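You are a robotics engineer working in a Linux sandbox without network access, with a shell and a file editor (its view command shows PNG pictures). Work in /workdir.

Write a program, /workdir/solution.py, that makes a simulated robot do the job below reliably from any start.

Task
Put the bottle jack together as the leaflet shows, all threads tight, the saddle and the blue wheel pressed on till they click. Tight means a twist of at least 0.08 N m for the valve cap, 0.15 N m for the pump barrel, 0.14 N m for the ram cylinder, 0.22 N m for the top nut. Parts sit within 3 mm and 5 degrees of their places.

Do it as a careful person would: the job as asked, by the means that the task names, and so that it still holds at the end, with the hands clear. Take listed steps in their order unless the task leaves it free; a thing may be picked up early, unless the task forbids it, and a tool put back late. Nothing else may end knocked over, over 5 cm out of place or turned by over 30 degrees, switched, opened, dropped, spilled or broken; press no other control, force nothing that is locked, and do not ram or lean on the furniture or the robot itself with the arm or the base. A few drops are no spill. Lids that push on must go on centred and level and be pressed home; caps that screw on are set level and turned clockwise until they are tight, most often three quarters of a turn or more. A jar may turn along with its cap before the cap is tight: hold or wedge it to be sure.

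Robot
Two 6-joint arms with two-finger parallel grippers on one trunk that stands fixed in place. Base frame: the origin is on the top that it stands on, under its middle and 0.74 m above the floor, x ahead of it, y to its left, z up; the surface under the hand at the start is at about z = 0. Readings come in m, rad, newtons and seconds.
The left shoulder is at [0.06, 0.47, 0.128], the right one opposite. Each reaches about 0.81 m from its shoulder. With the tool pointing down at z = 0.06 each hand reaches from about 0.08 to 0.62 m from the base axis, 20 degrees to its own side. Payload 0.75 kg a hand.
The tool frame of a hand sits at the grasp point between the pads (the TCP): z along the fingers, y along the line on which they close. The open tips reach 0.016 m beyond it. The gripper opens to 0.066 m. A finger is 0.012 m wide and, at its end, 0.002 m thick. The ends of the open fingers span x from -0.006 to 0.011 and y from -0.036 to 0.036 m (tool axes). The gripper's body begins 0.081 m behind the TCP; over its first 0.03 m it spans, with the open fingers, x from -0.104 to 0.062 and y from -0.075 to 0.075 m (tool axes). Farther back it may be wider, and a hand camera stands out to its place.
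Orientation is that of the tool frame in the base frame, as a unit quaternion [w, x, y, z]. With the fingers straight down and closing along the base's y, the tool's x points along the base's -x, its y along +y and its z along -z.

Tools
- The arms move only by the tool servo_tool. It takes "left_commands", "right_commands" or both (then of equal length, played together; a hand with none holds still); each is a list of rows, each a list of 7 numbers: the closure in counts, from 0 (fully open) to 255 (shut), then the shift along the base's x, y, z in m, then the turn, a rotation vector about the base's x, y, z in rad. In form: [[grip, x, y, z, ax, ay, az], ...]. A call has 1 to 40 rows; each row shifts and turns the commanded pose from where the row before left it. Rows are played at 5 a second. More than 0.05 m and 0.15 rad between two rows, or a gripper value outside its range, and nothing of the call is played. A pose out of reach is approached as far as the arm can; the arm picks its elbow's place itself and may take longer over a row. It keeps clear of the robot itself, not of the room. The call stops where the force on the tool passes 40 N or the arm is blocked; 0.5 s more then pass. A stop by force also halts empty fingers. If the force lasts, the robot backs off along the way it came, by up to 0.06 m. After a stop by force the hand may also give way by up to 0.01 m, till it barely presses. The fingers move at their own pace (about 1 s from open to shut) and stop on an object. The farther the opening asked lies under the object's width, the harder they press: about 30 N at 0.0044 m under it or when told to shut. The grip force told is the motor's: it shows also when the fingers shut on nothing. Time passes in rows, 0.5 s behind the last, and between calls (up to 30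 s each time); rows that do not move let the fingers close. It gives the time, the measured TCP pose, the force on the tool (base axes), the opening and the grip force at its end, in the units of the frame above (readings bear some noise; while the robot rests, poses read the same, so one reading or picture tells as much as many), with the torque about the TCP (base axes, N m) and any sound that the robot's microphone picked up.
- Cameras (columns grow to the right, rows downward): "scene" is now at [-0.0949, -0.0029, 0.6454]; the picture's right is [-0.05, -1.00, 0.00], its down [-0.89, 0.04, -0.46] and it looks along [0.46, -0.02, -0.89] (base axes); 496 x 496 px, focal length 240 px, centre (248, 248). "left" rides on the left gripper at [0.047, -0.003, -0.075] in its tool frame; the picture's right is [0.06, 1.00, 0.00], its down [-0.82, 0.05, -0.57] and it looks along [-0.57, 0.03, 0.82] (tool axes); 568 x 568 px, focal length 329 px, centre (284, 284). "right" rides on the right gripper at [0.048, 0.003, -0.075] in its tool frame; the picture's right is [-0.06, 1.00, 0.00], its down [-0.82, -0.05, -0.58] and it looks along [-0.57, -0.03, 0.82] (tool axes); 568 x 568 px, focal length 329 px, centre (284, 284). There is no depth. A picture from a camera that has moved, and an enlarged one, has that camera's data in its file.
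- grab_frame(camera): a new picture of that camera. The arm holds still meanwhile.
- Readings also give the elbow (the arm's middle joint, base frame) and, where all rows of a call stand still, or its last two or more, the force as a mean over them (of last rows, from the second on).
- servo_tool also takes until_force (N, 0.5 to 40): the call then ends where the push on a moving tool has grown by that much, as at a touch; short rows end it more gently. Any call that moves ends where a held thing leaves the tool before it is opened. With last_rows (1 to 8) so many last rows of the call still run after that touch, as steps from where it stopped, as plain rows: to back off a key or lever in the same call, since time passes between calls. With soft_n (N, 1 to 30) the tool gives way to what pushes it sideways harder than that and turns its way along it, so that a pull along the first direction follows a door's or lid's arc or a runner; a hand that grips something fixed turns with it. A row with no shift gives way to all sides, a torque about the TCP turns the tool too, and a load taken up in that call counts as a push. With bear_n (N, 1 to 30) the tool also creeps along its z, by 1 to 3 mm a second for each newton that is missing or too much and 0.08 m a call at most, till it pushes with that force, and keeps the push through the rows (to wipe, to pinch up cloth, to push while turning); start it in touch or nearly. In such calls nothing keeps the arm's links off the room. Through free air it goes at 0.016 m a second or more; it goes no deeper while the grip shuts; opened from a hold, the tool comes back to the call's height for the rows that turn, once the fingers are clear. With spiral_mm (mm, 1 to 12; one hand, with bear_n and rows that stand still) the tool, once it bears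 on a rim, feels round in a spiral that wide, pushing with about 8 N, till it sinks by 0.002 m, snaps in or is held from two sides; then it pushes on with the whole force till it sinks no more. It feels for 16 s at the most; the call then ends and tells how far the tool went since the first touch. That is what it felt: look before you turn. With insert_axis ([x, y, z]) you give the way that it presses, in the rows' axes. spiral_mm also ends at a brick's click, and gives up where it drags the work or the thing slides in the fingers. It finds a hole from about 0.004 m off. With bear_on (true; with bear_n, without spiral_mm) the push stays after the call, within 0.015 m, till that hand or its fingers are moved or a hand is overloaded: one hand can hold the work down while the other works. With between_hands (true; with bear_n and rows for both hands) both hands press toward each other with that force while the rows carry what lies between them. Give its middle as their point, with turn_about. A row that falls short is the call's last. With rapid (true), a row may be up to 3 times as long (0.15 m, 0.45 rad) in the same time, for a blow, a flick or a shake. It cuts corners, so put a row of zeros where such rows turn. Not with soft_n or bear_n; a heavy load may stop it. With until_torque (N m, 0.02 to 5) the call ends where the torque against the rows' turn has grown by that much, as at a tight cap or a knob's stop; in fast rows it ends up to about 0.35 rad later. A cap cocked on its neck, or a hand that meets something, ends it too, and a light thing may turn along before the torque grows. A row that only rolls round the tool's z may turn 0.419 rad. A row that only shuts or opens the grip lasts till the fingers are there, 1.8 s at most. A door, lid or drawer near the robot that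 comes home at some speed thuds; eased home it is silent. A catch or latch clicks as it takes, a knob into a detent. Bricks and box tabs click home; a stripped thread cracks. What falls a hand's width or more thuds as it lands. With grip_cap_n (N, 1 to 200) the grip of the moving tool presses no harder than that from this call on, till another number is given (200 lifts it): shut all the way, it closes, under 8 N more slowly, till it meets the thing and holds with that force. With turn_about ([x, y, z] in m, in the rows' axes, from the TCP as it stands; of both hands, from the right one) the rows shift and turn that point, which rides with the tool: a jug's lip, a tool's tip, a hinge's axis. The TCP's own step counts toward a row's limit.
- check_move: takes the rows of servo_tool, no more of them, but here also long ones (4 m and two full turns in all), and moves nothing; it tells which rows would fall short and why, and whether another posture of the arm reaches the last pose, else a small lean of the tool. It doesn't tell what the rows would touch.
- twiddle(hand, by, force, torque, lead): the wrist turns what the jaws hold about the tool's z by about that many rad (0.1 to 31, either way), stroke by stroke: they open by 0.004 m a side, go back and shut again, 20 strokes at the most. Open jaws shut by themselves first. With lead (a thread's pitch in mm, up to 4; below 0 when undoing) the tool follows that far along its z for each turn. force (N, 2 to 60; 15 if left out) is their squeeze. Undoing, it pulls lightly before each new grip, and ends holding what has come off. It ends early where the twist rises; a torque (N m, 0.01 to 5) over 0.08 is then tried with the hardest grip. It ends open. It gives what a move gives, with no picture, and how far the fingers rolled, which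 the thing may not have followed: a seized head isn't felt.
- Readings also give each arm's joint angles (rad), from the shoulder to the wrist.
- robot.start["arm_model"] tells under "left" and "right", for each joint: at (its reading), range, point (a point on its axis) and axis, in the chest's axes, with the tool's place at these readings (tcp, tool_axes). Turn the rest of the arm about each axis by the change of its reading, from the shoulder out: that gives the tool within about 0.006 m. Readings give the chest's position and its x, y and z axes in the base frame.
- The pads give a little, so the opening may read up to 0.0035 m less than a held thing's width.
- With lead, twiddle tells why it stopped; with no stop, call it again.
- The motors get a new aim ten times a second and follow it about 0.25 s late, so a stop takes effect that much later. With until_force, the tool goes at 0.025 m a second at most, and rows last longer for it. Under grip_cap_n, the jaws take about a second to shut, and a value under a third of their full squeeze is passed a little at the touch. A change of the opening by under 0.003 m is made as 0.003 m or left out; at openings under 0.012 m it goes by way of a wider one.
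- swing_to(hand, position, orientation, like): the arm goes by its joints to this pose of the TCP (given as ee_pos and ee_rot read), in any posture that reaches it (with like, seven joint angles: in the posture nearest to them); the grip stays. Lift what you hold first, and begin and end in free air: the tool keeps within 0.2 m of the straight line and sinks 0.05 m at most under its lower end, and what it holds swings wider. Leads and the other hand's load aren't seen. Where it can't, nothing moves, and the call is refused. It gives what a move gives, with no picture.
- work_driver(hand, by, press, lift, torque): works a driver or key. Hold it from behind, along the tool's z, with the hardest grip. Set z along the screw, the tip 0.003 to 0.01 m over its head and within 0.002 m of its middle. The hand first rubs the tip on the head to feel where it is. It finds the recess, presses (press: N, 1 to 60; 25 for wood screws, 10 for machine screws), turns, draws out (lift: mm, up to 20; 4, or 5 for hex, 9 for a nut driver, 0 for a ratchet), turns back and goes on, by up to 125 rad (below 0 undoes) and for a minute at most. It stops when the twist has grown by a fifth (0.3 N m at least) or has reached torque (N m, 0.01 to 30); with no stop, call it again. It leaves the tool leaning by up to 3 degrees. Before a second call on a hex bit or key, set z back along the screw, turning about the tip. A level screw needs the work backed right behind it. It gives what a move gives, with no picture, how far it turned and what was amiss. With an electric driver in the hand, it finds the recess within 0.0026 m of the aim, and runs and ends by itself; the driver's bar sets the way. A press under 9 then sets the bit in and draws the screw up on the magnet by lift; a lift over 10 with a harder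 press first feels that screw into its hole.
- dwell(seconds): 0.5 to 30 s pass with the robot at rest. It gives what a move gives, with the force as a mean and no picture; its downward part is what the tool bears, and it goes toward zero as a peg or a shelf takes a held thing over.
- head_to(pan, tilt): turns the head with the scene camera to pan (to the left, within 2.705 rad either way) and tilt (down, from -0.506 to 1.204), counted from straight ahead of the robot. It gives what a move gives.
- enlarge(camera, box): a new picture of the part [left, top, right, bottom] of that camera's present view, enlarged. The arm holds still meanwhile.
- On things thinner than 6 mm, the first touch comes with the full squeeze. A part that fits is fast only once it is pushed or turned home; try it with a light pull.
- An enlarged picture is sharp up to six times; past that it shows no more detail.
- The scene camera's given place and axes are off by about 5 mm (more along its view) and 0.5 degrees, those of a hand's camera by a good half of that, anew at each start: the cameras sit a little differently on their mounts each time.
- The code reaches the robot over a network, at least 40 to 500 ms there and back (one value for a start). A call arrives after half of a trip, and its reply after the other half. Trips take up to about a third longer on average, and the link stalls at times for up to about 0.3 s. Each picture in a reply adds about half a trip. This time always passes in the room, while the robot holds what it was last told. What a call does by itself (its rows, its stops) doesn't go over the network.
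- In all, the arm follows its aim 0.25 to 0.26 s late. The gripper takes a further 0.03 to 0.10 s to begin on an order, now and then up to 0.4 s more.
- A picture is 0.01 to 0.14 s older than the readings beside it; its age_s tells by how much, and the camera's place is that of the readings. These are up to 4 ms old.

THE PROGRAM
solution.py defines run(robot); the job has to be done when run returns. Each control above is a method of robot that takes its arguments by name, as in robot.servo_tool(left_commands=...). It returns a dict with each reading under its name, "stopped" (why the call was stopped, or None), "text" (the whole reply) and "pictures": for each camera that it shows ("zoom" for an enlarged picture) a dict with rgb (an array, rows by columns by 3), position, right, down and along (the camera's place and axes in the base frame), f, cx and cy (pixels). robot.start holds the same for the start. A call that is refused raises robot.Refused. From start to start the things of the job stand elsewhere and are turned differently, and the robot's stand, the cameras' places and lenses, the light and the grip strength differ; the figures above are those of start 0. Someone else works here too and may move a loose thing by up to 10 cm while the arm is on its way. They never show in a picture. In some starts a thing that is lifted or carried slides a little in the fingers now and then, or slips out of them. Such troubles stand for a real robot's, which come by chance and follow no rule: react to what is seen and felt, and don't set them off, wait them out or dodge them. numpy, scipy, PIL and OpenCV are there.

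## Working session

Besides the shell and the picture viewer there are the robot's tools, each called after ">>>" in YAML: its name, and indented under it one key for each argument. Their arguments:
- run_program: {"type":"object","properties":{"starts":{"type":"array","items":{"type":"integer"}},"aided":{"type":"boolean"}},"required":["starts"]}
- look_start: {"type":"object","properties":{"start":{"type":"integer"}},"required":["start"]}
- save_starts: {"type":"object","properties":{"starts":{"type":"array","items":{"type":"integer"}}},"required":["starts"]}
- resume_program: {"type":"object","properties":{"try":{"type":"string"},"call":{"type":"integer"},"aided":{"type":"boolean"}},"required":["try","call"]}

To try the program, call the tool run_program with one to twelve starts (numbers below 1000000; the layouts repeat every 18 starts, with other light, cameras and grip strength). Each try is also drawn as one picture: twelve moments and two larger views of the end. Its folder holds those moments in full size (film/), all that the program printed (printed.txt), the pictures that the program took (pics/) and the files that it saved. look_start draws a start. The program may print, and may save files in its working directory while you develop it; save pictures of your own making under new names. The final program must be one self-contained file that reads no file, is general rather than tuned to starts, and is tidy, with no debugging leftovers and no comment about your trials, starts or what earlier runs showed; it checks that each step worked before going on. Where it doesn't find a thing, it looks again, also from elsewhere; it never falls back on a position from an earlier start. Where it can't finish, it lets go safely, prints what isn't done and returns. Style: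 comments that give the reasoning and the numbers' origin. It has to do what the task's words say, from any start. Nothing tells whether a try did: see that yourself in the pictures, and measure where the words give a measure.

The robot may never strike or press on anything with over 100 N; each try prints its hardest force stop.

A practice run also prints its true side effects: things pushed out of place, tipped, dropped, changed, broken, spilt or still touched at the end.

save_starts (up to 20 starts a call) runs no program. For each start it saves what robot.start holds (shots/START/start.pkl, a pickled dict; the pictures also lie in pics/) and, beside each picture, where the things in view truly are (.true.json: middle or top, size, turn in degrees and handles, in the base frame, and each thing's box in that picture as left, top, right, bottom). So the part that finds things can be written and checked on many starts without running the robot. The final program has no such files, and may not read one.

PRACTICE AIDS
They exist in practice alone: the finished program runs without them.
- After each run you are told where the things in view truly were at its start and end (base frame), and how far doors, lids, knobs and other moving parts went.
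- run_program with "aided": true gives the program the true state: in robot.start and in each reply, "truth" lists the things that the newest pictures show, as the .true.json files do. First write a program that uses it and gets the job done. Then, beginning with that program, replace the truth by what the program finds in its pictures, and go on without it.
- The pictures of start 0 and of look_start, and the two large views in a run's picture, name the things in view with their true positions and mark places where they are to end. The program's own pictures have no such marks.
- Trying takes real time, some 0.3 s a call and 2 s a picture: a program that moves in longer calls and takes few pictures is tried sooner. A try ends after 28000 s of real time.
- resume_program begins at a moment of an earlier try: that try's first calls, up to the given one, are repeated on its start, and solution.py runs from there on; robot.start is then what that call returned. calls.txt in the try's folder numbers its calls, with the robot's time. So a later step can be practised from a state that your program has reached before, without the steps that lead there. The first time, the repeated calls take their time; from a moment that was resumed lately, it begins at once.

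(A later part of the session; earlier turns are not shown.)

```bash
cd /workdir; cp -r dev dev_ctx9; cd dev; wc -l m*.py; cat m1*.py m2*.py
```

```text
   259 m1_geometry.py
   144 m2_parts.py
   135 m3_vision.py
   229 m4_find.py
   204 m5_arm.py
   130 m6_room.py
   356 m7_bench.py
   363 m8_plan.py
   650 m9_job.py
  2470 total
import collections
import contextlib
import functools
import itertools

import cv2
import numpy as np
from scipy.optimize import least_squares, linear_sum_assignment
from scipy.spatial.transform import Rotation

MM = 1e-3
DEG = np.pi / 180
X, Y, Z = np.eye(3)


# ---------------------------------------------------------------- rigid motions

def turn(vector):
    """The rotation matrix of a rotation vector."""
    return cv2.Rodrigues(np.asarray(vector, float).reshape(3, 1))[0]


def turn_of(matrix):
    """The rotation vector of a rotation matrix."""
    return Rotation.from_matrix(matrix[:3, :3]).as_rotvec()


def pose(at=(0, 0, 0), rot=None):
    """A 4 x 4 pose from a place and a rotation (vector or matrix)."""
    T = np.eye(4)
    T[:3, 3] = at
    if rot is not None:
        T[:3, :3] = rot if np.ndim(rot) == 2 else turn(rot)
    return T


def inv(T):
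    return pose(-T[:3, :3].T @ T[:3, 3], T[:3, :3].T)


def carry(T, points):
    return np.asarray(points, float) @ T[:3, :3].T + T[:3, 3]


def shifted(T, by):
    """The pose moved along the axes that it is given in."""
    return pose(T[:3, 3] + by, T[:3, :3])


def nudged(T, step):
    """The pose moved by step[:3] and turned by step[3:], in its own axes."""
    return T @ pose(step[:3], step[3:])


def step_between(A, B):
    """The step that nudges A to B."""
    D = inv(A) @ B
    return np.r_[D[:3, 3], turn_of(D)]


def step_map(frame):
    """The matrix that turns a small step of a body into the step of a frame fixed in it."""
    back = frame[:3, :3].T
    return np.block([[back, back @ np.cross(np.eye(3), frame[:3, 3]).T], [np.zeros((3, 3)), back]])


def unit(v):
    v = np.asarray(v, float)
    return v / np.maximum(np.linalg.norm(v, axis=-1, keepdims=True), 1e-12)


def swing(a, b):
    """The smallest rotation that takes direction a to direction b."""
    axis = np.cross(a, b)
    return turn(unit(axis) * np.arctan2(np.linalg.norm(axis), np.dot(a, b)))


def between(A, B, share):
    """The pose that share of the way from A to B, on a straight line."""
    return pose(A[:3, 3] + share * (B[:3, 3] - A[:3, 3]), A[:3, :3] @ turn(share * turn_of(inv(A) @ B)))


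def yaw_of(T):
    return np.arctan2(T[1, 0], T[0, 0])


def wrap(angle):
    return (angle + np.pi) % (2 * np.pi) - np.pi


# ---------------------------------------------------------------- solids

EDGE_STEP = 1.5 * MM   # spacing of the points that stand for an edge


def line_points(a, b):
    n = int(np.clip(np.linalg.norm(b - a) / EDGE_STEP, 1, 40))
    return a + ((np.arange(n) + 0.5) / n)[:, None] * (b - a), np.tile(unit(b - a), (n, 1))


class Lathe:
    """A turned solid. Its outline is a list of (radius, height) in mm that runs
    outward along the underside, up the outside and inward along the top."""

    def __init__(self, stuff, outline, at=(0, 0, 0), rot=None):
        self.stuff = stuff
        self.T = pose(np.array(at) * MM, rot)
        self.outline = o = np.array(outline, float) * MM
        self.r0, self.z0 = o[:-1].T
        self.dr, self.dz = np.diff(o, axis=0).T
        low, high = o[:, 1].min(), o[:, 1].max()
        self.centre = carry(self.T, [0, 0, (low + high) / 2])
        self.radius = np.hypot(o[:, 0].max(), (high - low) / 2)
        points, tangents = [], []
        for r, z in (o[:-1] if np.allclose(o[0], o[-1]) else o):
            if r > 0:
                n = int(np.clip(2 * np.pi * r / EDGE_STEP, 24, 72))
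                c, s = np.cos(np.arange(n) * 2 * np.pi / n), np.sin(np.arange(n) * 2 * np.pi / n)
                points.append(np.c_[r * c, r * s, np.full(n, z)])
                tangents.append(np.c_[-s, c, np.zeros(n)])
        self.points = carry(self.T, np.vstack(points))
        self.tangents = np.vstack(tangents) @ self.T[:3, :3].T

    def placed(self, T):
        T = T @ self.T
        return Lathe(self.stuff, self.outline / MM, T[:3, 3] / MM, T[:3, :3])

    def edges(self, eye):
        """Its circles, and the lines along which sight from the eye grazes its walls."""
        e = carry(inv(self.T), eye)
        away, side = np.hypot(e[0], e[1]), np.arctan2(e[1], e[0])
        points, tangents = [self.points], [self.tangents]
        for r0, z0, dr, dz in zip(self.r0, self.z0, self.dr, self.dz):
            if dz > 1.4 * MM and abs(r0 + dr / dz * (e[2] - z0)) < away:
                half = np.arccos((r0 + dr / dz * (e[2] - z0)) / away)
                for a in (side - half, side + half):
                    u = np.array([np.cos(a), np.sin(a), 0])
                    p, t = line_points(*carry(self.T, [u * r0 + Z * z0, u * (r0 + dr) + Z * (z0 + dz)]))
                    points.append(p)
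                    tangents.append(t)
        return np.vstack(points), np.vstack(tangents)

    def hit(self, eye, rays):
        """How far each ray goes till it meets the solid, and the normal there."""
        o, d = carry(inv(self.T), eye), rays @ self.T[:3, :3]
        dx, dy, dz = d.T[:, :, None]
        flat = np.abs(self.dz) < 1e-9
        slope = self.dr / np.where(flat, 1, self.dz)
        r_eye = self.r0 + slope * (o[2] - self.z0)
        a = dx * dx + dy * dy - (slope * dz) ** 2
        b = o[0] * dx + o[1] * dy - r_eye * slope * dz
        c = o[0] ** 2 + o[1] ** 2 - r_eye ** 2
        with np.errstate(all="ignore"):
            root = np.sqrt(b * b - a * c)
            t = np.where(flat, (self.z0 - o[2]) / dz, np.stack([(-b - root) / a, (-b + root) / a]))
            share = np.where(flat, (np.hypot(o[0] + t * dx, o[1] + t * dy) - self.r0) / self.dr,
                             (o[2] + t * dz - self.z0) / self.dz)
            t = np.where((share >= 0) & (share <= 1) & (t > 0), t, np.inf).min(axis=0)
        k = t.argmin(axis=1)
        t = t[np.arange(len(t)), k]
        outward = unit((o + np.where(np.isfinite(t), t, 0)[:, None] * d) * [1, 1, 0])
        return t, unit(outward * self.dz[k, None] - Z * self.dr[k, None]) @ self.T[:3, :3].T

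    def gaps(self, points):
        """How far points are from the cylinder that holds the solid."""
        p = carry(inv(self.T), points)
        (_, low), (radius, high) = self.outline.min(axis=0), self.outline.max(axis=0)
        out, up = np.hypot(p[:, 0], p[:, 1]) - radius, np.maximum(low - p[:, 2], p[:, 2] - high)
        return np.where((out > 0) & (up > 0), np.hypot(out, up), np.maximum(out, up))

    def skin(self, spacing):
        """Points all over that cylinder's wall."""
        (_, low), (radius, high) = self.outline.min(axis=0), self.outline.max(axis=0)
        angles = np.linspace(0, 2 * np.pi, max(8, int(2 * np.pi * radius / spacing)), endpoint=False)
        return carry(self.T, [(radius * np.cos(a), radius * np.sin(a), z) for a in angles
                              for z in np.linspace(low, high, int((high - low) / spacing) + 2)])


class Block:
    """A convex solid between two polygons with as many corners each (mm)."""

    def __init__(self, stuff, lower, upper):
        self.stuff = stuff
        lower, upper = np.array(lower, float) * MM, np.array(upper, float) * MM
        self.corners = np.vstack([lower, upper])
        self.centre = self.corners.mean(axis=0)
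        self.radius = np.linalg.norm(self.corners - self.centre, axis=1).max()
        after, above = np.roll(lower, -1, axis=0), np.roll(upper, -1, axis=0)
        walls = unit(np.cross(above - lower, upper - after))
        ends = [unit(np.cross(p[len(p) // 3] - p[0], p[2 * len(p) // 3] - p[0])) for p in (lower, upper)]
        on = np.vstack([(lower + after + upper + above) / 4, lower[:1], upper[:1]])
        normals = np.vstack([walls, ends])
        self.normals = normals * np.sign(np.sum(normals * (on - self.centre), axis=1))[:, None]
        self.offsets = np.sum(self.normals * on, axis=1)
        walls = self.normals[:-2]
        sharp = np.sum(walls * np.roll(walls, 1, axis=0), axis=1) < np.cos(35 * DEG)
        lines = [*zip(lower, after), *zip(upper, above), *zip(lower[sharp], upper[sharp])]
        self.points, self.tangents = map(np.vstack, zip(*(line_points(a, b) for a, b in lines)))

    def placed(self, T):
        return Block(self.stuff, *np.split(carry(T, self.corners) / MM, 2))

    def edges(self, eye):
        return self.points, self.tangents

    def hit(self, eye, rays):
        rate = rays @ self.normals.T
        with np.errstate(all="ignore"):
            t = (self.offsets - self.normals @ eye) / rate
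        enter = np.where(rate < 0, t, -np.inf)
        near, far = enter.max(axis=1), np.where(rate >= 0, t, np.inf).min(axis=1)
        return np.where((near < far) & (near > 0), near, np.inf), self.normals[enter.argmax(axis=1)]

    def gaps(self, points):
        """How far points are from the solid, at least."""
        return (points @ self.normals.T - self.offsets).max(axis=1)

    def skin(self, spacing):
        """Points all over its walls."""
        lower, upper = np.split(self.corners, 2)
        points = []
        for share in np.linspace(0, 1, int(np.linalg.norm(upper - lower, axis=1).max() / spacing) + 2):
            ring = lower + share * (upper - lower)
            points += [np.linspace(a, b, int(np.linalg.norm(b - a) / spacing) + 1, endpoint=False)
                       for a, b in zip(ring, np.roll(ring, -1, axis=0))]
        return np.vstack(points)


def prism(stuff, polygon, z0, z1):
    return Block(stuff, [(x, y, z0) for x, y in polygon], [(x, y, z1) for x, y in polygon])


def box(stuff, x0, x1, y0, y1, z0, z1):
    return prism(stuff, [(x0, y0), (x1, y0), (x1, y1), (x0, y1)], z0, z1)


def rounded(half_x, half_y, radius):
    """A rectangle with round corners."""
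    return [(sx * (half_x - radius) + radius * np.cos(a), sy * (half_y - radius) + radius * np.sin(a))
            for k, (sx, sy) in enumerate([(1, 1), (-1, 1), (-1, -1), (1, -1)])
            for a in (k + np.linspace(0, 1, 5)) * np.pi / 2]


def cast(bodies, rays):
    """What rays from the origin meet first among bodies, a list of (solids, pose):
    the distance, the body's number (-1 for none), the stuff and the normal."""
    far, owner = np.full(len(rays), np.inf), np.full(len(rays), -1)
    stuff, normal = np.zeros(len(rays), int), np.zeros((len(rays), 3))
    for number, (solids, T) in enumerate(bodies):
        eye, local = inv(T)[:3, 3], rays @ T[:3, :3]
        for solid in solids:
            to = solid.centre - eye
            close = np.flatnonzero(to @ to - (local @ to) ** 2 < 1.01 * solid.radius ** 2)
            if len(close):
                t, n = solid.hit(eye, local[close])
                first = t < far[close]
                k = close[first]
                far[k], owner[k], stuff[k], normal[k] = t[first], number, solid.stuff, n[first] @ T[:3, :3].T
    return far, owner, stuff, normal


# ---------------------------------------------------------------- the parts
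# All sizes are in mm, measured in enlarged camera pictures. A round part has its own z along its
# axis, pointing away from the place that it goes into, and its origin in the end that goes first.

TABLE, RED, STEEL, BLACK, BRASS, BLUE, COPPER, PAPER, FINGER = range(9)

PLATE = 18.0
PORTS = [(-67, 29), (-67, -29)]
RING, STUD, WHEEL_STUD = (-27, 0), (65, 0), (55, -33)
PIVOT = (23, 0, 93)
FORK = 14.4   # half the outer width of the fork
RACK = [("seal", (0, 0, 0)), ("seal", (-80, 0, 0)), ("washer", (58, -17, 0))]


def rod(stuff, radius, z0, z1, chamfer=0.0, at=(0, 0, 0), rot=None):
    top = [(radius, z1 - chamfer), (radius - chamfer, z1)] if chamfer else [(radius, z1)]
    return Lathe(stuff, [(0, z0), (radius, z0), *top, (0, z1)], at, rot)


def tube(stuff, inner, outer, z0, z1, at=(0, 0, 0)):
    return Lathe(stuff, [(inner, z0), (outer, z0), (outer, z1), (inner, z1), (inner, z0)], at)


def spot(radius, at, rot=None):
    """A hole, drawn as a dark disc."""
    return Lathe(BLACK, [(radius, 0.05), (0, 0.05)], at, rot)


def base_solids():
    edge, top = rounded(86.7, 46.7, 11.7), rounded(85.7, 45.7, 10.7)
    solids = [prism(RED, edge, 1, PLATE - 1),
              Block(RED, [(*p, PLATE - 1) for p in edge], [(*p, PLATE) for p in top]),
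              box(RED, 10.4, 33.6, -FORK, FORK, PLATE, 82.1), box(RED, 10.4, 13.4, -9.1, 9.1, 82.1, 97.4),
              tube(STEEL, 16.45, 21.5, PLATE, 29.2, (*RING, 0)),
              rod(STEEL, 6.9, PLATE, 30.8, at=(*STUD, 0)), spot(1.8, (*STUD, 30.8)),
              rod(RED, 8, PLATE, 22.3, at=(*WHEEL_STUD, 0)), rod(STEEL, 4, 22.3, 32.7, at=(*WHEEL_STUD, 0))]
    for side, port in zip((1, -1), PORTS):
        solids += [rod(RED, 12.9, PLATE, 23.1, at=(*port, 0)), tube(STEEL, 6.3, 10.35, 23.1, 31.7, (*port, 0)),
                   box(RED, 10.4, 33.6, *sorted((side * 9.1, side * FORK)), 82.1, 101.7),
                   spot(4.2, (PIVOT[0], side * FORK, PIVOT[2]), -side * X * np.pi / 2),
                   spot(4.2, (PIVOT[0], side * 9.1, PIVOT[2]), side * X * np.pi / 2)]
    return solids


def polygon(n, radius):
    return [(radius * np.cos(a), radius * np.sin(a)) for a in np.arange(n) * 2 * np.pi / n]


def hole(radius, at, rot=None):
    """A hole of no sure colour."""
    return Lathe(TABLE, [(radius, 0.05), (0, 0.05)], at, rot)


SHAPE = {
    "base": base_solids(),
    "valve": [rod(BRASS, 6, 0.4, 10.2), rod(BLACK, 6.05, 10.2, 12.2), rod(BRASS, 6, 12.2, 23.6, 1)],
    "cap": [Lathe(STEEL, [(0, 21), (10.6, 21), (10.6, 0), (14.4, 0), (14.4, 23.5), (12.9, 25), (0, 25)])],
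    "washer": [tube(COPPER, 7.4, 13.9, 0.2, 2.2)],
    "barrel": [tube(STEEL, 7.2, 12.8, 0.2, 13), tube(STEEL, 5.4, 12.8, 13, 35.8), tube(STEEL, 5.4, 8, 35.8, 40.8)],
    "seal": [tube(BLACK, 22, 27.25, 0.5, 4.5)],
    "cylinder": [tube(STEEL, 11.6, 16, 0.6, 114.4)],
    "ram": [rod(STEEL, 11, 0, 136.4, 1), rod(STEEL, 6, 136.4, 146, 1)],
    "tank": [tube(RED, 22, 25.45, 0.4, 25), rod(BRASS, 25.45, 25, 59), rod(RED, 25.45, 59, 80), hole(16.6, (0, 0, 80)),
             tube(RED, 16.6, 25.45, 80, 84.5), tube(RED, 16.6, 20.5, 84.5, 89.5)],
    "nut": [tube(STEEL, 16.4, 27.2, 0.2, 3.5), prism(STEEL, polygon(6, 26.7), 3.5, 25.9), spot(11.6, (0, 0, 25.9))],
    "wheel": [rod(BLUE, 12.4, 0, 16.6)],
    "saddle": [rod(BLACK, 15.9, 0, 16, 1.4)],
    "spring": [tube(BLACK, 9, 11.2, 0.4, 19.4)],
    "plunger": [rod(STEEL, 5, 0.3, 35.6), rod(STEEL, 12.4, 35.6, 41.7, 0.8)],
    "lever": [box(BLACK, -8.7, 8.7, -7.9, 7.9, 0, 69), rod(BLACK, 9.4, 69, 107), hole(6.5, (0, 0, 107)),
              hole(4.5, (0, 7.9, 9), -X * np.pi / 2), hole(4.5, (0, -7.9, 9), X * np.pi / 2)],
    "pin": [rod(STEEL, 3.9, 0.3, 34.3), rod(BRASS, 10.3, 34.3, 55.7)],
    "handle": [rod(STEEL, 6, 0.3, 80), rod(RED, 11.25, 80, 163.5, 1.5)],
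    # The rack, about its inner seal: the board, two rails under each seal, the washer's peg and a socket.
    "rack": [box(TABLE, -112, 117, -40, 40, 0, 6), *(box(TABLE, x - 3, x + 3, -35, 35, 6, 16) for x in (-93, -67, -13, 13)),
             rod(TABLE, 10, 6, 16, at=(58, -17, 0)), rod(TABLE, 5, 16, 23, at=(58, -17, 0)), rod(TABLE, 11, 6, 32, at=(100, 22, 0))],
    # An A3 sheet on a stand that leans back by 30 degrees.
    "leaflet": [Block(PAPER, [(0, -210, 0), (150, -210, 0), (150, 210, 0), (0, 210, 0)],
                      [(148, -210, 257), (152, -210, 257), (152, 210, 257), (148, 210, 257)])],
}


def lying(length, radius, other=None):
    """How a round part lies, with its middle over the origin and its z along x. With other, it
    rests on that radius at its own origin and on the first one at its far end."""
    other = radius if other is None else other
    slope = np.arctan2(radius - other, length)
    return pose((-length / 2 * MM, 0, other * MM), Y * (np.pi / 2 - slope))


def standing(height=0.0):
    return pose((0, 0, height * MM))


def overturned(length):
    return pose((0, 0, length * MM), X * np.pi)


# The ways in which each kind rests, each with the turn after which it looks the same (0: any).
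# The first is how it is laid out for the job; the others occur after a fall.
FULL, HALF = 2 * np.pi, np.pi
RESTS = {
    "base": [(standing(), FULL)],
    "valve": [(standing(), 0), (lying(24, 6), HALF)],
    "cap": [(standing(), 0), (lying(25, 14), FULL), (overturned(25), 0)],
    "washer": [(standing(16), 0), (standing(), 0)],
    "barrel": [(lying(41, 12.6), FULL), (standing(), 0), (overturned(41), 0)],
    "seal": [(standing(16), 0), (standing(), 0)],
    "cylinder": [(lying(115, 15.6), HALF), (standing(), 0)],
    "ram": [(standing(), 0), (lying(146, 11), FULL)],
    "tank": [(standing(), 0), (lying(90, 25), FULL), (overturned(90), 0)],
    "nut": [(standing(), FULL / 6), (overturned(26), FULL / 6)],
    "wheel": [(standing(), 0), (lying(16.6, 12), FULL), (overturned(16.6), 0)],
    "saddle": [(standing(), 0), (lying(16, 15.5), FULL), (overturned(16), 0)],
    "spring": [(standing(), 0), (lying(20, 11), HALF)],
    "plunger": [(standing(), 0), (lying(36, 12.4, 5), FULL), (overturned(42), 0)],
    "lever": [(lying(107, 9.2), FULL)],
    "pin": [(lying(56, 9.8), FULL), (overturned(56), 0)],
    "handle": [(lying(165, 11), FULL)],
}
# The parts whose ends look alike, with their lengths.
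EITHER_WAY = {"spring": 20, "seal": 5, "washer": 2.4, "valve": 24, "cylinder": 115}


@functools.lru_cache(64)
def finger_solids(width):
    """Both fingers at an opening (mm), in the tool's axes. Each row: z, back and front x, inner and outer y from the
    half opening. The inner faces draw apart behind the tips, so the fingers pinch with their ends."""
    sections = [(16.6, -1.7, 8.4, 0, 1.3), (-30, -18, 17.5, 4.5, 22.5), (-44, -25, 27, 5.9, 27),
                (-52, -27, 28.5, 6.7, 28), (-75, -21, 21, 7, 28)]
    solids = []
    for side in (1, -1):
        rings = [[(x, side * (width / 2 + y), z) for x, y in ((x0, y0), (x1, y0), (x1, y1), (x0, y1))]
                 for z, x0, x1, y0, y1 in sections]
        solids += [Block(FINGER, a, b) for a, b in zip(rings, rings[1:])]
    return solids


# The gripper's body, its camera, the bracket across from that, and the wrist, in the tool's axes.
PALM = [box(FINGER, -22, 22, -78, 78, -95, -72), box(FINGER, -35, 35, -75, 75, -115, -95),
        box(FINGER, 35, 62, -22, 22, -115, -70), box(FINGER, -115, -35, -32, 32, -130, -90),
        box(FINGER, -38, 38, -38, 38, -165, -115)]
```

```bash
cd /workdir/dev; cat m5*.py
```

```text
# ---------------------------------------------------------------- the arms
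# Lengths and ranges are those of robot.start["arm_model"]. Angles about a link's own length count
# the same way round for both arms here; the left arm reads them with the other sign.

SHOULDER = {"left": pose((0.06, 0.47, 0.128)), "right": pose((0.06, -0.47, 0.128))}
UPPER_ARM, FOREARM, HAND = np.array([0.06, 0, 0.3]), 0.3, 0.1997
CRANK = np.arctan2(UPPER_ARM[0], UPPER_ARM[2])
# The ranges less what the joints may be misread by. Elbow and wrist also stay clear of being
# straight, where a small step of the tool would take a large one of the joints.
LOWEST = np.array([-2.9, -1.7, CRANK + 0.4, -2.9, 0.3, -2.9])
HIGHEST = np.array([2.9, 1.12, 2.9, 2.9, 2.08, 2.9])
DOWN = turn(Y * np.pi)   # the tool's axes when it points straight down


def links(shoulder, q):
    """The elbow, the wrist and the tool's pose at these joint angles."""
    upper = shoulder[:3, :3] @ turn(Z * q[0]) @ turn(Y * q[1])
    lower = upper @ turn(Y * q[2])
    tool = lower @ turn(Z * q[3]) @ turn(Y * q[4]) @ turn(Z * q[5])
    elbow = shoulder[:3, 3] + upper @ UPPER_ARM
    wrist = elbow + lower[:, 2] * FOREARM
    return elbow, wrist, pose(wrist + tool[:, 2] * HAND, tool)


def tool_at(shoulder, q):
    return links(shoulder, q)[2]


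def joints_for(shoulder, T):
    """The joint angles for a pose of the tool, with the elbow up. Out of reach, the elbow is straight."""
    T = inv(shoulder) @ T
    x, y, z = T[:3, 3] - T[:3, 2] * HAND
    upper = np.linalg.norm(UPPER_ARM)
    bend = np.arccos(np.clip((x * x + y * y + z * z - upper ** 2 - FOREARM ** 2) / (2 * upper * FOREARM), -1, 1))
    lift = np.arctan2(np.hypot(x, y), z) - np.arctan2(FOREARM * np.sin(bend), upper + FOREARM * np.cos(bend))
    waist = np.arctan2(y, x)
    R = (turn(Z * waist) @ turn(Y * (lift + bend))).T @ T[:3, :3]
    return np.array([waist, lift - CRANK, bend + CRANK, np.arctan2(R[1, 2], R[0, 2]),
                     np.arccos(np.clip(R[2, 2], -1, 1)), np.arctan2(R[2, 1], -R[2, 0])])


def leeway(q):
    """How far the joints are from their bounds; negative beyond them."""
    return min(np.min(q - LOWEST), np.min(HIGHEST - q))


def row_between(A, B):
    return np.r_[B[:3, 3] - A[:3, 3], turn_of(B[:3, :3] @ A[:3, :3].T)]


OPEN = 66 * MM
STILL = np.zeros(6)
# By how much its aim must lead a joint before it slides, from small steps to and fro.
STICTION = np.array([3.5, 12, 9, 2.5, 4.5, 2.5]) * 1e-3
HANG = 1.2 * DEG   # the mean slant between the aim and the pose that is read


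class Trouble(Exception):
    """A step went otherwise than it should."""


class Arm:
    """One arm. Its joints are misread by constant offsets, and both it and its camera are mounted a little
    otherwise than told; once that is known, q and T are its true angles and the tool's true pose."""

    def __init__(self, robot, side):
        self.robot, self.side = robot, side
        self.shoulder, self.offsets = SHOULDER[side], np.zeros(6)
        self.lead = np.zeros(6)   # how far each joint's aim is from where it would rest without friction
        self.closure = 0
        self.load = None          # the thing in the fingers, and its pose in the tool's axes
        self.hold = None          # how it was taken, as one of ways_to_hold
        self.push = 0             # the force that the hand was last told to bear down with
        self.clicks = 0
        self.note(robot.start)
        self.told_mount = inv(self.T) @ Picture(robot.start["pictures"][side]).T
        self.mount = self.told_mount

    def note(self, reply):
        w, *xyz = reply[self.side + "_ee_rot"]
        self.read = joints_for(SHOULDER[self.side], pose(reply[self.side + "_ee_pos"], Rotation.from_quat([*xyz, w]).as_matrix()))
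        self.clock, self.width = reply["clock"], reply[self.side + "_width"]
        self.force = np.array(reply.get(self.side + "_mean force", reply[self.side + "_force"]))
        self.twist = reply[self.side + "_moment"] @ self.T[:3, 2]
        self.clicks += any(sound in reply.get("text", "") for sound in ("snap", "click"))
        return reply

    @property
    def q(self):
        return self.read + self.offsets

    @property
    def T(self):
        return tool_at(self.shoulder, self.q)

    def joints(self, T):
        return joints_for(self.shoulder, T)

    def aim_for(self, q):
        """The pose to aim at for these true angles, but for a steady shift. The joints give under the arm's
        weight and let the hand hang; that slant must stay in the arm's plane when the hand rolls."""
        read = q - self.offsets
        T = tool_at(SHOULDER[self.side], read)
        return pose(T[:3, 3], turn(-HANG * turn(Z * read[0]) @ Y) @ T[:3, :3])

    def look(self):
        """A picture from the hand's camera, with the camera's true pose. The joints creep on after a
        move and a picture is older than its readings, so the arm first comes to rest."""
        self.play([STILL] * 2)
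        pic = Picture(self.robot.grab_frame(camera=self.side)["pictures"][self.side])
        self.read = pic.read = joints_for(SHOULDER[self.side], pic.T @ inv(self.told_mount))
        pic.T = self.T @ self.mount
        return pic

    def in_view(self, load=True):
        """The fingers and what they hold, as bodies in the camera's axes."""
        bodies = [(finger_solids(round(self.width / MM)), inv(self.mount))]
        if load and self.load:
            bodies.append((SHAPE[self.load[0].kind], inv(self.mount) @ self.load[1]))
        return bodies

    def play(self, steps, **options):
        """Play rows of shifts and turns, in as many calls as it takes."""
        rows = [[int(self.closure), *map(float, step)] for step in steps]
        for first in range(0, len(rows), 40):
            reply = self.note(self.robot.servo_tool(**{self.side + "_commands": rows[first:first + 40]}, **options))
            if self.load and self.closure == 255 and (self.width < 0.3 * HOLDS[self.load[0].kind][0] * MM
                                                      or "left the tool" in (reply["stopped"] or "")):
                (thing, held), self.load = self.load, None
                thing.T = self.T @ held
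                raise Trouble("the %s slipped out of the fingers" % thing.kind)
            if reply["stopped"]:
                if "spiral_mm" in options or "until_torque" in options:
                    break
                raise Trouble("the %s arm was %s" % (self.side, reply["stopped"]))
        return reply

    def follow(self, way, speed=0.03, **options):
        """Go by a list of joint angles, starting and ending gently. speed is in m a row; the tool
        turns by 4 rad for each m of that, which keeps under the 0.15 rad that a row may have. A nearly
        straight elbow goes slowly, as its friction reads as a large force then."""
        way = np.array([self.q, *way])
        fine = np.vstack([np.linspace(a, b, int(np.abs(b - a).max() / 0.02) + 1, endpoint=False)
                          for a, b in zip(way, way[1:])] + [way[-1]])
        poses = [self.aim_for(q) for q in fine]
        steps = np.array([row_between(a, b) for a, b in zip(poses, poses[1:])])
        elbow = np.abs(np.diff(fine[:, 2])) * 0.35 / np.maximum(fine[1:, 2] - CRANK, 0.4) ** 2
        lengths = [np.linalg.norm(steps[:, :3], axis=1), np.linalg.norm(steps[:, 3:], axis=1) / 4, elbow]
        done = np.r_[0, np.cumsum(np.max(lengths, axis=0) + 1e-9)]
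        count = int(done[-1] / speed) + 1
        pace = np.convolve(np.ones(count), np.ones(min(count, 3)))
        marks = np.r_[0, np.cumsum(pace)] / pace.sum() * done[-1]
        stops = np.array([np.interp(marks, done, joint) for joint in fine.T]).T
        poses = [self.aim_for(q) for q in stops]
        steps = [row_between(a, b) for a, b in zip(poses, poses[1:])]
        reply = self.play(steps, **options)
        for change in np.diff(stops, axis=0):
            self.lead = np.clip(self.lead + change, -STICTION, STICTION)
        return reply

    def line_to(self, T, speed=0.015):
        """Take the tool straight to a pose."""
        start = self.T
        count = int(max(np.linalg.norm((T - start)[:3, 3]) / 0.005, np.linalg.norm(turn_of(inv(start) @ T)) / 0.1)) + 1
        return self.follow([self.joints(between(start, T, k / count)) for k in range(count + 1)], speed)

    def shift_aim(self, change, **options):
        """Shift the joints' aims by these angles."""
        row = row_between(self.aim_for(self.q), self.aim_for(self.q + change))
        count = int(max(np.linalg.norm(row[:3]) / 0.015, np.linalg.norm(row[3:]) / 0.08)) + 1
        return self.play([row / count] * count, **options)

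    def step_to(self, T, **options):
        """One short step to a pose, aiming each joint that is to move ahead by its stiction.
        Gives by how much the joints fell short, beyond that."""
        change, before = self.joints(T) - self.q, self.read
        lead = 0.8 * STICTION * np.clip(change / 0.004, -1, 1)
        self.shift_aim(change + lead - self.lead, **options)
        lead += change - (self.read - before)
        self.lead = np.clip(lead, -STICTION, STICTION)
        return lead - self.lead

    def settle_at(self, T, within=1.0 * MM, point=(0, 0, 0.015), tries=6):
        """Step toward a pose until a point that rides with the tool is where it should be."""
        for _ in range(tries):
            if self.off(T, point) < within:
                return True
            self.step_to(T)
        return self.off(T, point) < within

    def off(self, T, point):
        """How far the tool is from a pose; a degree counts like a millimetre."""
        return max(np.linalg.norm(carry(self.T, point) - carry(T, point)),
                   np.linalg.norm(turn_of(inv(T) @ self.T)) * MM / DEG)

    def open_to(self, width):
        """Set the opening for the rows to come."""
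        self.closure = round(255 * np.clip(1 - width / OPEN, 0, 1))

    def grip(self, width, **options):
        self.open_to(width)
        return self.play([STILL], **options)
```

```bash
cd /workdir/dev; cat m9*.py | sed -n 1,330p
```

```text
# ---------------------------------------------------------------- handling things

SPRINGINESS = 0.87 * MM   # how far the aim lies beyond a touch for each newton
TIPS = np.array([3, 0, 16.6]) * MM   # the middle between the fingertips, in the tool's axes


class Hands(Bench):
    """Taking things up, setting them down and sliding the base."""

    def lookout(self, arm, thing, tool):
        """Joint angles from which to look at a thing before it is taken: on the way in, unless the
        view from there is too flat or too close to tell where it lies."""
        room, poses = self.room(arm), [drawn_back(tool, 0.07)]
        for far, lean in itertools.product((0.19, 0.25), (0, 0.3, -0.3, 0.6, -0.6)):
            rot = turn(tool[:3, 1] * lean) @ swing(tool[:3, 2], -Z) @ tool[:3, :3]
            poses.append(pose(thing.centre - rot @ carry(arm.mount, [0, -0.2 * far, far]), rot))
        for T in poses:
            camera, q = T @ arm.mount, arm.joints(T)
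            seen = carry(inv(camera) @ thing.T, skin_of(thing.kind))
            if (unit(thing.centre - camera[:3, 3])[2] < -0.7 and np.mean(np.abs(seen[:, :2] / seen[:, 2:]).max(axis=1) < 0.8) > 0.9
                    and (T is poses[0] or leeway(q) > 0 and room.clearance(q, OPEN) > 0.015)):
                return q
        return arm.joints(poses[0])

    def refind(self, arm, thing, tool):
        """Correct a loose thing's pose from a picture by the hand that is to take it."""
        solids = SHAPE[thing.kind]
        self.travel(arm, self.lookout(arm, thing, tool))
        for again in (False, True):
            pic = self.go_and_look(arm, thing.centre, 0.22) if again else arm.look()
            if pic is None:
                break
            others = seen_by(pic, self.bodies(without=[thing])) + arm.in_view()
            reach = 0.025 * pic.f / np.linalg.norm(thing.centre - pic.T[:3, 3])
            score, T = settle(pic, solids, thing.T, reach, others)
            # From afar, the ends of these are hard to tell apart.
            if thing.kind in ("barrel", "lever", "ram") and abs(T[2, 2]) < 0.5:
                other_way = settle(pic, solids, spun(solids, T, HALF), 6, others)
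                log("other way", other_way[0])
                if other_way[0] > score + 0.02:
                    score, T = other_way
            log("refind", thing.kind, score, (T - thing.T)[:3, 3] * 1e3, turn_of(T @ inv(thing.T))[2] / DEG, pic=pic, kind=thing.kind, T=T, width=arm.width, mount=arm.mount)
            if score > 0.62:
                thing.T = T
                return
        self.loose.remove(thing)
        raise Trouble("the %s is not where it was" % thing.kind)

    def check_load(self, arm, pic):
        """Correct the load's pose in the fingers. It is taken to have slid only where that fits the picture clearly better."""
        thing, held = arm.load
        prior, pads, fingers = inv(arm.mount) @ held, inv(held) @ pose(PAD), arm.in_view(load=False)
        solids = SHAPE[thing.kind]

        def fitted(start, doubt, reaches):
            T = start
            for reach in reaches:
                T, share, _ = fit(pic, solids, T, doubt, fingers, reach, start, pads)
            return share, T

        first = fitted(prior, [0.7 * MM, 0.4 * MM, 0.7 * MM, 0.3 * DEG, 0.5 * DEG, 0.3 * DEG], (6, 4))
        swivels = np.arange(-40, 41, 8) * DEG if first[0] < 0.6 else [0]
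        second = max((fitted(prior @ pads @ pose(rot=Y * swivel) @ inv(pads), [3 * MM, 0.7 * MM, 3 * MM, DEG, 6 * DEG, DEG],
                             (10, 4) if swivel else (20, 10, 4)) for swivel in swivels), key=lambda trial: trial[0])
        seen = arm.mount @ (second if second[0] > first[0] + 0.08 else first)[1]
        log("load", thing.kind, arm.width * 1e3, *[(round(s, 2), step_between(pose(PAD), arm.mount @ T @ pads) * ([1e3] * 3 + [1 / DEG] * 3)) for s, T in (first, second)], pic=pic, kind=thing.kind, held=held, seen=seen, mount=arm.mount, width=arm.width)
        arm.load = thing, seen

    def check_base(self, arm, pic):
        """Correct the base's place. Gives its pose as seen from here, which takes in what the arm's own is still off by."""
        others = seen_by(pic, self.bodies(without=[self.base])) + arm.in_view()
        T = prior = inv(pic.T) @ self.base.T
        for reach in (12, 5):
            T, share, _ = fit(pic, self.base.solids, T, [4 * MM, 4 * MM, 1.5 * MM, 0.3 * DEG, 0.3 * DEG, 2 * DEG], others, reach, prior)
        seen = pic.T @ T
        log("base", share, step_between(self.base.T, seen) * ([1e3] * 3 + [1 / DEG] * 3), pic=pic, Tc=T, mount=arm.mount, width=arm.width, n=len(self.to_fit))
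        if share < 0.35:
            raise Trouble("the base is not where it was")
        self.base.T = upright(seen)
        return seen

    def close_on(self, arm, tool, kind, without=()):
        """Go in to a hold, with the fingers as far open as there is room for, and close them."""
        width, room = HOLDS[kind][0] * MM, self.room(arm, without)
        way = [arm.joints(drawn_back(tool, by)) for by in (0, 0.015)]
        arm.open_to(width + next((more for more in (0.018, 0.013) if all(
            room.clearance(q, min(OPEN, width + more), enough=MM, table=False) >= MM for q in way)), 0.008))
        if arm.off(drawn_back(tool, 0.07), TIPS) > 0.022:
            self.travel(arm, arm.joints(drawn_back(tool, 0.07)))
        arm.line_to(drawn_back(tool, 0.025))
        arm.settle_at(drawn_back(tool, 0.025), 2.5 * MM)
        arm.settle_at(tool, 0.8 * MM)
        arm.settle_at(tool, 1.5 * MM)
        log("at hold", step_between(tool, arm.T) * 1e3)
        if kind in RINGS and arm.hold[0] == FLUSH:
            self.bear(arm, -Z, 2)
        arm.grip(0)
        log("gripped", arm.width * 1e3, step_between(tool, arm.T) * 1e3)

    def pick(self, thing, move):
        """Take a thing up, unless it turns out to lie so differently that the move has to be planned anew."""
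        arm, width = move.arm, HOLDS[thing.kind][0] * MM
        thing.T, arm.hold = move.start.T, move.hold
        self.park(self.other(arm))
        arm.open_to(width + 0.018)
        self.refind(arm, thing, move.take)
        hold = inv(move.start.T) @ move.take
        site = Site({arm: self.room(arm, [thing])}, thing.kind, thing.T)
        strain, way = site.strain(arm, thing.T @ hold)
        if strain == np.inf or site.squeeze(arm, way) == np.inf or np.linalg.norm(turn_of(inv(move.start.T) @ thing.T)) > 0.5:
            return False
        self.close_on(arm, thing.T @ hold, thing.kind, [thing])
        self.loose.remove(thing)
        if abs(arm.width - width) > min(3.5 * MM, 0.7 * width):
            raise Trouble("the fingers did not close on the %s" % thing.kind)
        held = inv(arm.T) @ thing.T
        # The fingers have brought it into the middle between them.
        arm.load = thing, shifted(held, -Y * carry(held, carry(hold, PAD))[1])
        self.ease(arm)
        # The first millimetres go slowly and straight, off the washer's peg and clear of the neighbours.
        start = arm.T
        for height in (0.006, 0.013):
            arm.step_to(shifted(start, Z * height))
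        # Under a load the arm trails its aim by centimetres.
        arm.settle_at(shifted(start, Z * 0.04), 6 * MM)
        return True

    def aim(self, arm, S, tool):
        """The tool's pose that puts its load at S, turned about the load's axis so as to be like tool."""
        thing, held = arm.load
        spin = yaw_of(inv(S) @ tool @ held)
        if thing.kind == "lever":
            spin = np.round(spin / HALF) * HALF
        return S @ pose(rot=Z * spin) @ inv(held)

    def bear(self, arm, way, force, seconds=1.0, **options):
        arm.push = -way[2] * force
        return arm.play([STILL] * round(seconds * 5), bear_n=force, insert_axis=[float(v) for v in way], **options)

    def circle(self, arm, radius):
        """Go once round a small circle with a light push down. The hand trails its aim by some 1.5 mm."""
        angles = np.linspace(0, 1.25 * FULL, 16)
        marks = np.zeros((len(angles) + 2, 6))
        marks[1:-1, :2] = radius * np.c_[np.cos(angles), np.sin(angles)]
        return arm.play(np.diff(marks, axis=0), bear_n=2, insert_axis=[0, 0, -1])

    def press(self, arm, tool, force, done=lambda: False):
        """Press straight down over a pose of the tool, up to a force. Bearing down strays by a millimetre
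        for each 4 N, so it goes in steps that take that out. Gives how far over that pose the hand gets."""
        wound = np.zeros(6)
        for _ in range(24):
            if done() or arm.force[2] > force:
                break
            wound += arm.step_to(shifted(tool, Z * ((arm.T - tool)[2, 3] - 0.003)))
            log("press", (arm.T - tool)[:3, 3] * 1e3, arm.force)
        arm.play([STILL] * 4)
        height = (arm.T - tool)[2, 3]
        arm.shift_aim(-wound)
        return height

    def ease(self, arm):
        """Take the downward push off, so that the hand doesn't lurch when it opens. What the
        reading has beyond the push that was asked for is the joints' friction."""
        push, arm.push = min(arm.force[2], arm.push + 1), 0
        if push > 2:
            arm.play([np.r_[Z * push * SPRINGINESS, 0, 0, 0]])

    def let_go(self, arm):
        self.ease(arm)
        if arm.closure == 255:
            arm.grip(opening(arm.width))
        arm.load = None
        log("let go", arm.T[:3, 3] * 1e3, arm.force)
        # The first millimetres go in steps, as the hand strays sideways when it sets off.
        start, room = arm.T, self.room(arm)
        for by in (0.005, 0.012):
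            arm.step_to(drawn_back(start, by))
        ends = [q for q in (arm.joints(drawn_back(start, by)) for by in (0.045, 0.065, 0.085)) if leeway(q) > -0.05]
        if ends:
            arm.line_to(tool_at(arm.shoulder, next((q for q in ends if room.clearance(q, arm.width) > 0.012), ends[-1])))

    def put(self, arm, S, tool):
        """Set the load down on the table."""
        thing, _ = arm.load
        self.travel(arm, arm.joints(shifted(self.aim(arm, S, tool), Z * 0.04)))
        self.check_load(arm, arm.look())
        tool = self.aim(arm, S, tool)
        arm.line_to(shifted(tool, Z * 0.012), speed=0.012)
        arm.settle_at(shifted(tool, Z * 0.003), 1.5 * MM)
        reply = self.bear(arm, -Z, 2, 1.4)
        log("put", state(arm, tool, Z, reply))
        thing.T = shifted(S, ((arm.T @ arm.load[1])[:3, 3] - S[:3, 3]) * [1, 1, 0])
        self.loose.append(thing)
        self.let_go(arm)

    def set_down(self, arm):
        """Set the load down wherever that is easiest. The fingertips stand out beyond a ring, which falls that little."""
        thing, _ = arm.load
        lift = (FLUSH - arm.hold[0]) * MM if thing.kind in RINGS else 0
        cost, tool, stage = min(((*stage.best(arm, arm.hold), stage) for stage in
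                                 stages({arm: self.room(arm)}, thing.kind, [arm.T[:3, 3]], lift)),
                                key=lambda offer: offer[0], default=(np.inf, None, None))
        if cost == np.inf:
            raise Trouble("there is no place to set the %s down" % thing.kind)
        self.put(arm, stage.T, tool)
        thing.T = shifted(thing.T, -Z * lift)

    def set_aside(self, thing, places):
        """Take one step toward getting a thing clear of the base at these places."""
        thing = blocker(self, thing, None) or thing
        move = move_aside(self, thing, places)
        log("aside", thing.kind, move.cost, move.arm.side, move.goal.T[:3, 3] * 1e3)
        if self.pick(thing, move):
            self.put(move.arm, move.goal.T, move.leave)

    def slide_base(self, slide):
        """Pull the base along by its post. The aim is always a centimetre ahead, so it runs on till the base follows."""
        arm = slide.arm
        self.park(self.other(arm))
        arm.open_to(0.05)
        self.travel(arm, arm.joints(drawn_back(self.base.T @ slide.hold, 0.07)))
        start = upright(self.check_base(arm, arm.look()))
        self.close_on(arm, start @ slide.hold, "base")
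        if abs(arm.width - HOLDS["base"][0] * MM) > 6 * MM and abs(arm.width - 0.023) > 3.5 * MM:
            raise Trouble("the fingers did not close on the base's post")
        hold, scale = inv(start) @ arm.T, np.array([1, 1, 0, 0, 0, 0.1])
        whole = row_between(start, slide.goal) * scale
        length, wound = np.linalg.norm(whole), np.zeros(6)
        # Pulling up by some 9 N takes that much off the table's friction.
        arm.play([np.r_[Z * 0.008, 0, 0, 0]])
        for _ in range(2):
            for _ in range(10 + int(length / 0.003)):
                self.base.T = upright(arm.T @ inv(hold))
                done = row_between(start, self.base.T) * scale @ whole / length
                if done > length - 0.002:
                    break
                wound += arm.step_to(between(start, slide.goal, min(1, (max(done, 0) + 0.01) / length)) @ hold)
                log("drag", done * 1e3, step_between(slide.goal, arm.T @ inv(hold)) * ([1e3] * 3 + [1 / DEG] * 3), arm.force, arm.width * 1e3)
            # The post twists in the fingers by some degrees, which has to be made up for.
            pic = arm.look()
            share, seen, _ = self.base_in(pic, arm)
            log("dragged", share, step_between(slide.goal, pic.T @ seen) * ([1e3] * 3 + [1 / DEG] * 3))
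            if share > 0.45:
                self.base.T = upright(pic.T @ seen)
                hold = inv(self.base.T) @ arm.T
        arm.shift_aim(-wound)
        arm.play([np.r_[-Z * 0.008, 0, 0, 0]])
        self.let_go(arm)
        self.measure_base()

    def place_base(self):
        """See to it that the base stands where the arms reach all of it and the handle has room."""
        for _ in range(3):
            slide = None if suits(self, self.base.T, 1.7) else best_slide(self)
            if slide is None:
                return
            log("slide", slide.arm.side, slide.cost, (slide.goal - self.base.T)[:2, 3], wrap(yaw_of(slide.goal) - yaw_of(self.base.T)) / DEG, [t.kind for t in slide.in_the_way(self)])
            for _ in range(12):
                for thing in slide.in_the_way(self)[:1]:
                    self.set_aside(thing, slide.places)
            if slide.in_the_way(self):
                raise Trouble("the base's way can't be cleared")
            self.slide_base(slide)


# ---------------------------------------------------------------- the job

PATIENCE = 7200   # seconds after which no step is tried anew; the job takes about a third of that


class Job(Hands):

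    def fetch(self, seat):
        """Take a part for that seat, by way of the table if need be. Gives the arm, and its tool's pose at the seat."""
        for arm in self.arms.values():
            if arm.load:
                site = seat_site({arm: Room(arm, self.bodies())}, seat, self.base)
                cost, tool = site.best(arm, arm.hold) if arm.load[0].kind == seat.kind else (np.inf, None)
                if cost < np.inf:
                    return arm, tool
                self.set_down(arm)
        for _ in range(12):
            things = [thing for thing in self.loose if thing.kind == seat.kind]
            if not things:
                raise Trouble("the %s is not to be seen" % seat.kind)
            thing = min(things, key=lambda thing: np.linalg.norm(thing.centre - self.base.centre))
            other = blocker(self, thing, seat)
            if other:
                self.set_aside(other, [self.base.T])
                continue
            move = first_move(self, thing, seat)
            log("plan", seat.kind, move.cost, move.arm.side, "tilts", [round(np.arccos(np.clip(-T[2, 2], -1, 1)) / DEG) for T in (move.take, move.leave)], "to", move.goal.T[:3, 3] * 1e3, "cam", (inv(self.base.T) @ move.leave)[:2, 0], "hold", move.hold)
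            if self.pick(thing, move):
                if move.goal.seat:
                    return move.arm, move.leave
                self.put(move.arm, move.goal.T, move.leave)
        raise Trouble("the %s can't be taken" % seat.kind)

    def bring(self, arm, seat, tool):
        """Bring the load to just before its seat. Gives the tool's pose with it seated."""
        out = self.base.T[:3, :3] @ seat.way
        self.park(self.other(arm))
        self.travel(arm, arm.joints(shifted(self.aim(arm, self.base.T @ seat.entry, tool), out * (seat.clear + 0.024))))
        for back in (seat.clear + 0.012, seat.depth + 0.002):
            pic = arm.look()
            self.check_load(arm, pic)
            tool = self.aim(arm, self.check_base(arm, pic) @ seat.entry, tool)
            self.advance(arm, tool, out, back)
        for _ in range(4):
            left, aside = self.miss(arm, tool, out)
            if aside > 0.5 * MM:
                arm.step_to(shifted(tool, out * max(left - 0.5 * MM, seat.depth + 0.7 * MM)))
                log("trim", state(arm, tool, out))
        return tool

    @staticmethod
    def miss(arm, tool, out):
        """How far the load's leading end is from where it is with the tool at that pose: along the way in, and across it."""
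        end = arm.load[1][:3, 3]
        off = carry(arm.T, end) - carry(tool, end)
        return off @ out, np.linalg.norm(np.cross(off, out))

    def advance(self, arm, tool, out, back):
        """Go in till the tool is that far back from a pose. Steps that all go the same way leave the joints' friction
        as it is, so each takes out what the last one strayed by. It ends where the hand doesn't follow."""
        left, stuck = self.miss(arm, tool, out)[0], 0
        for _ in range(40):
            if left < back + MM or stuck == 2:
```

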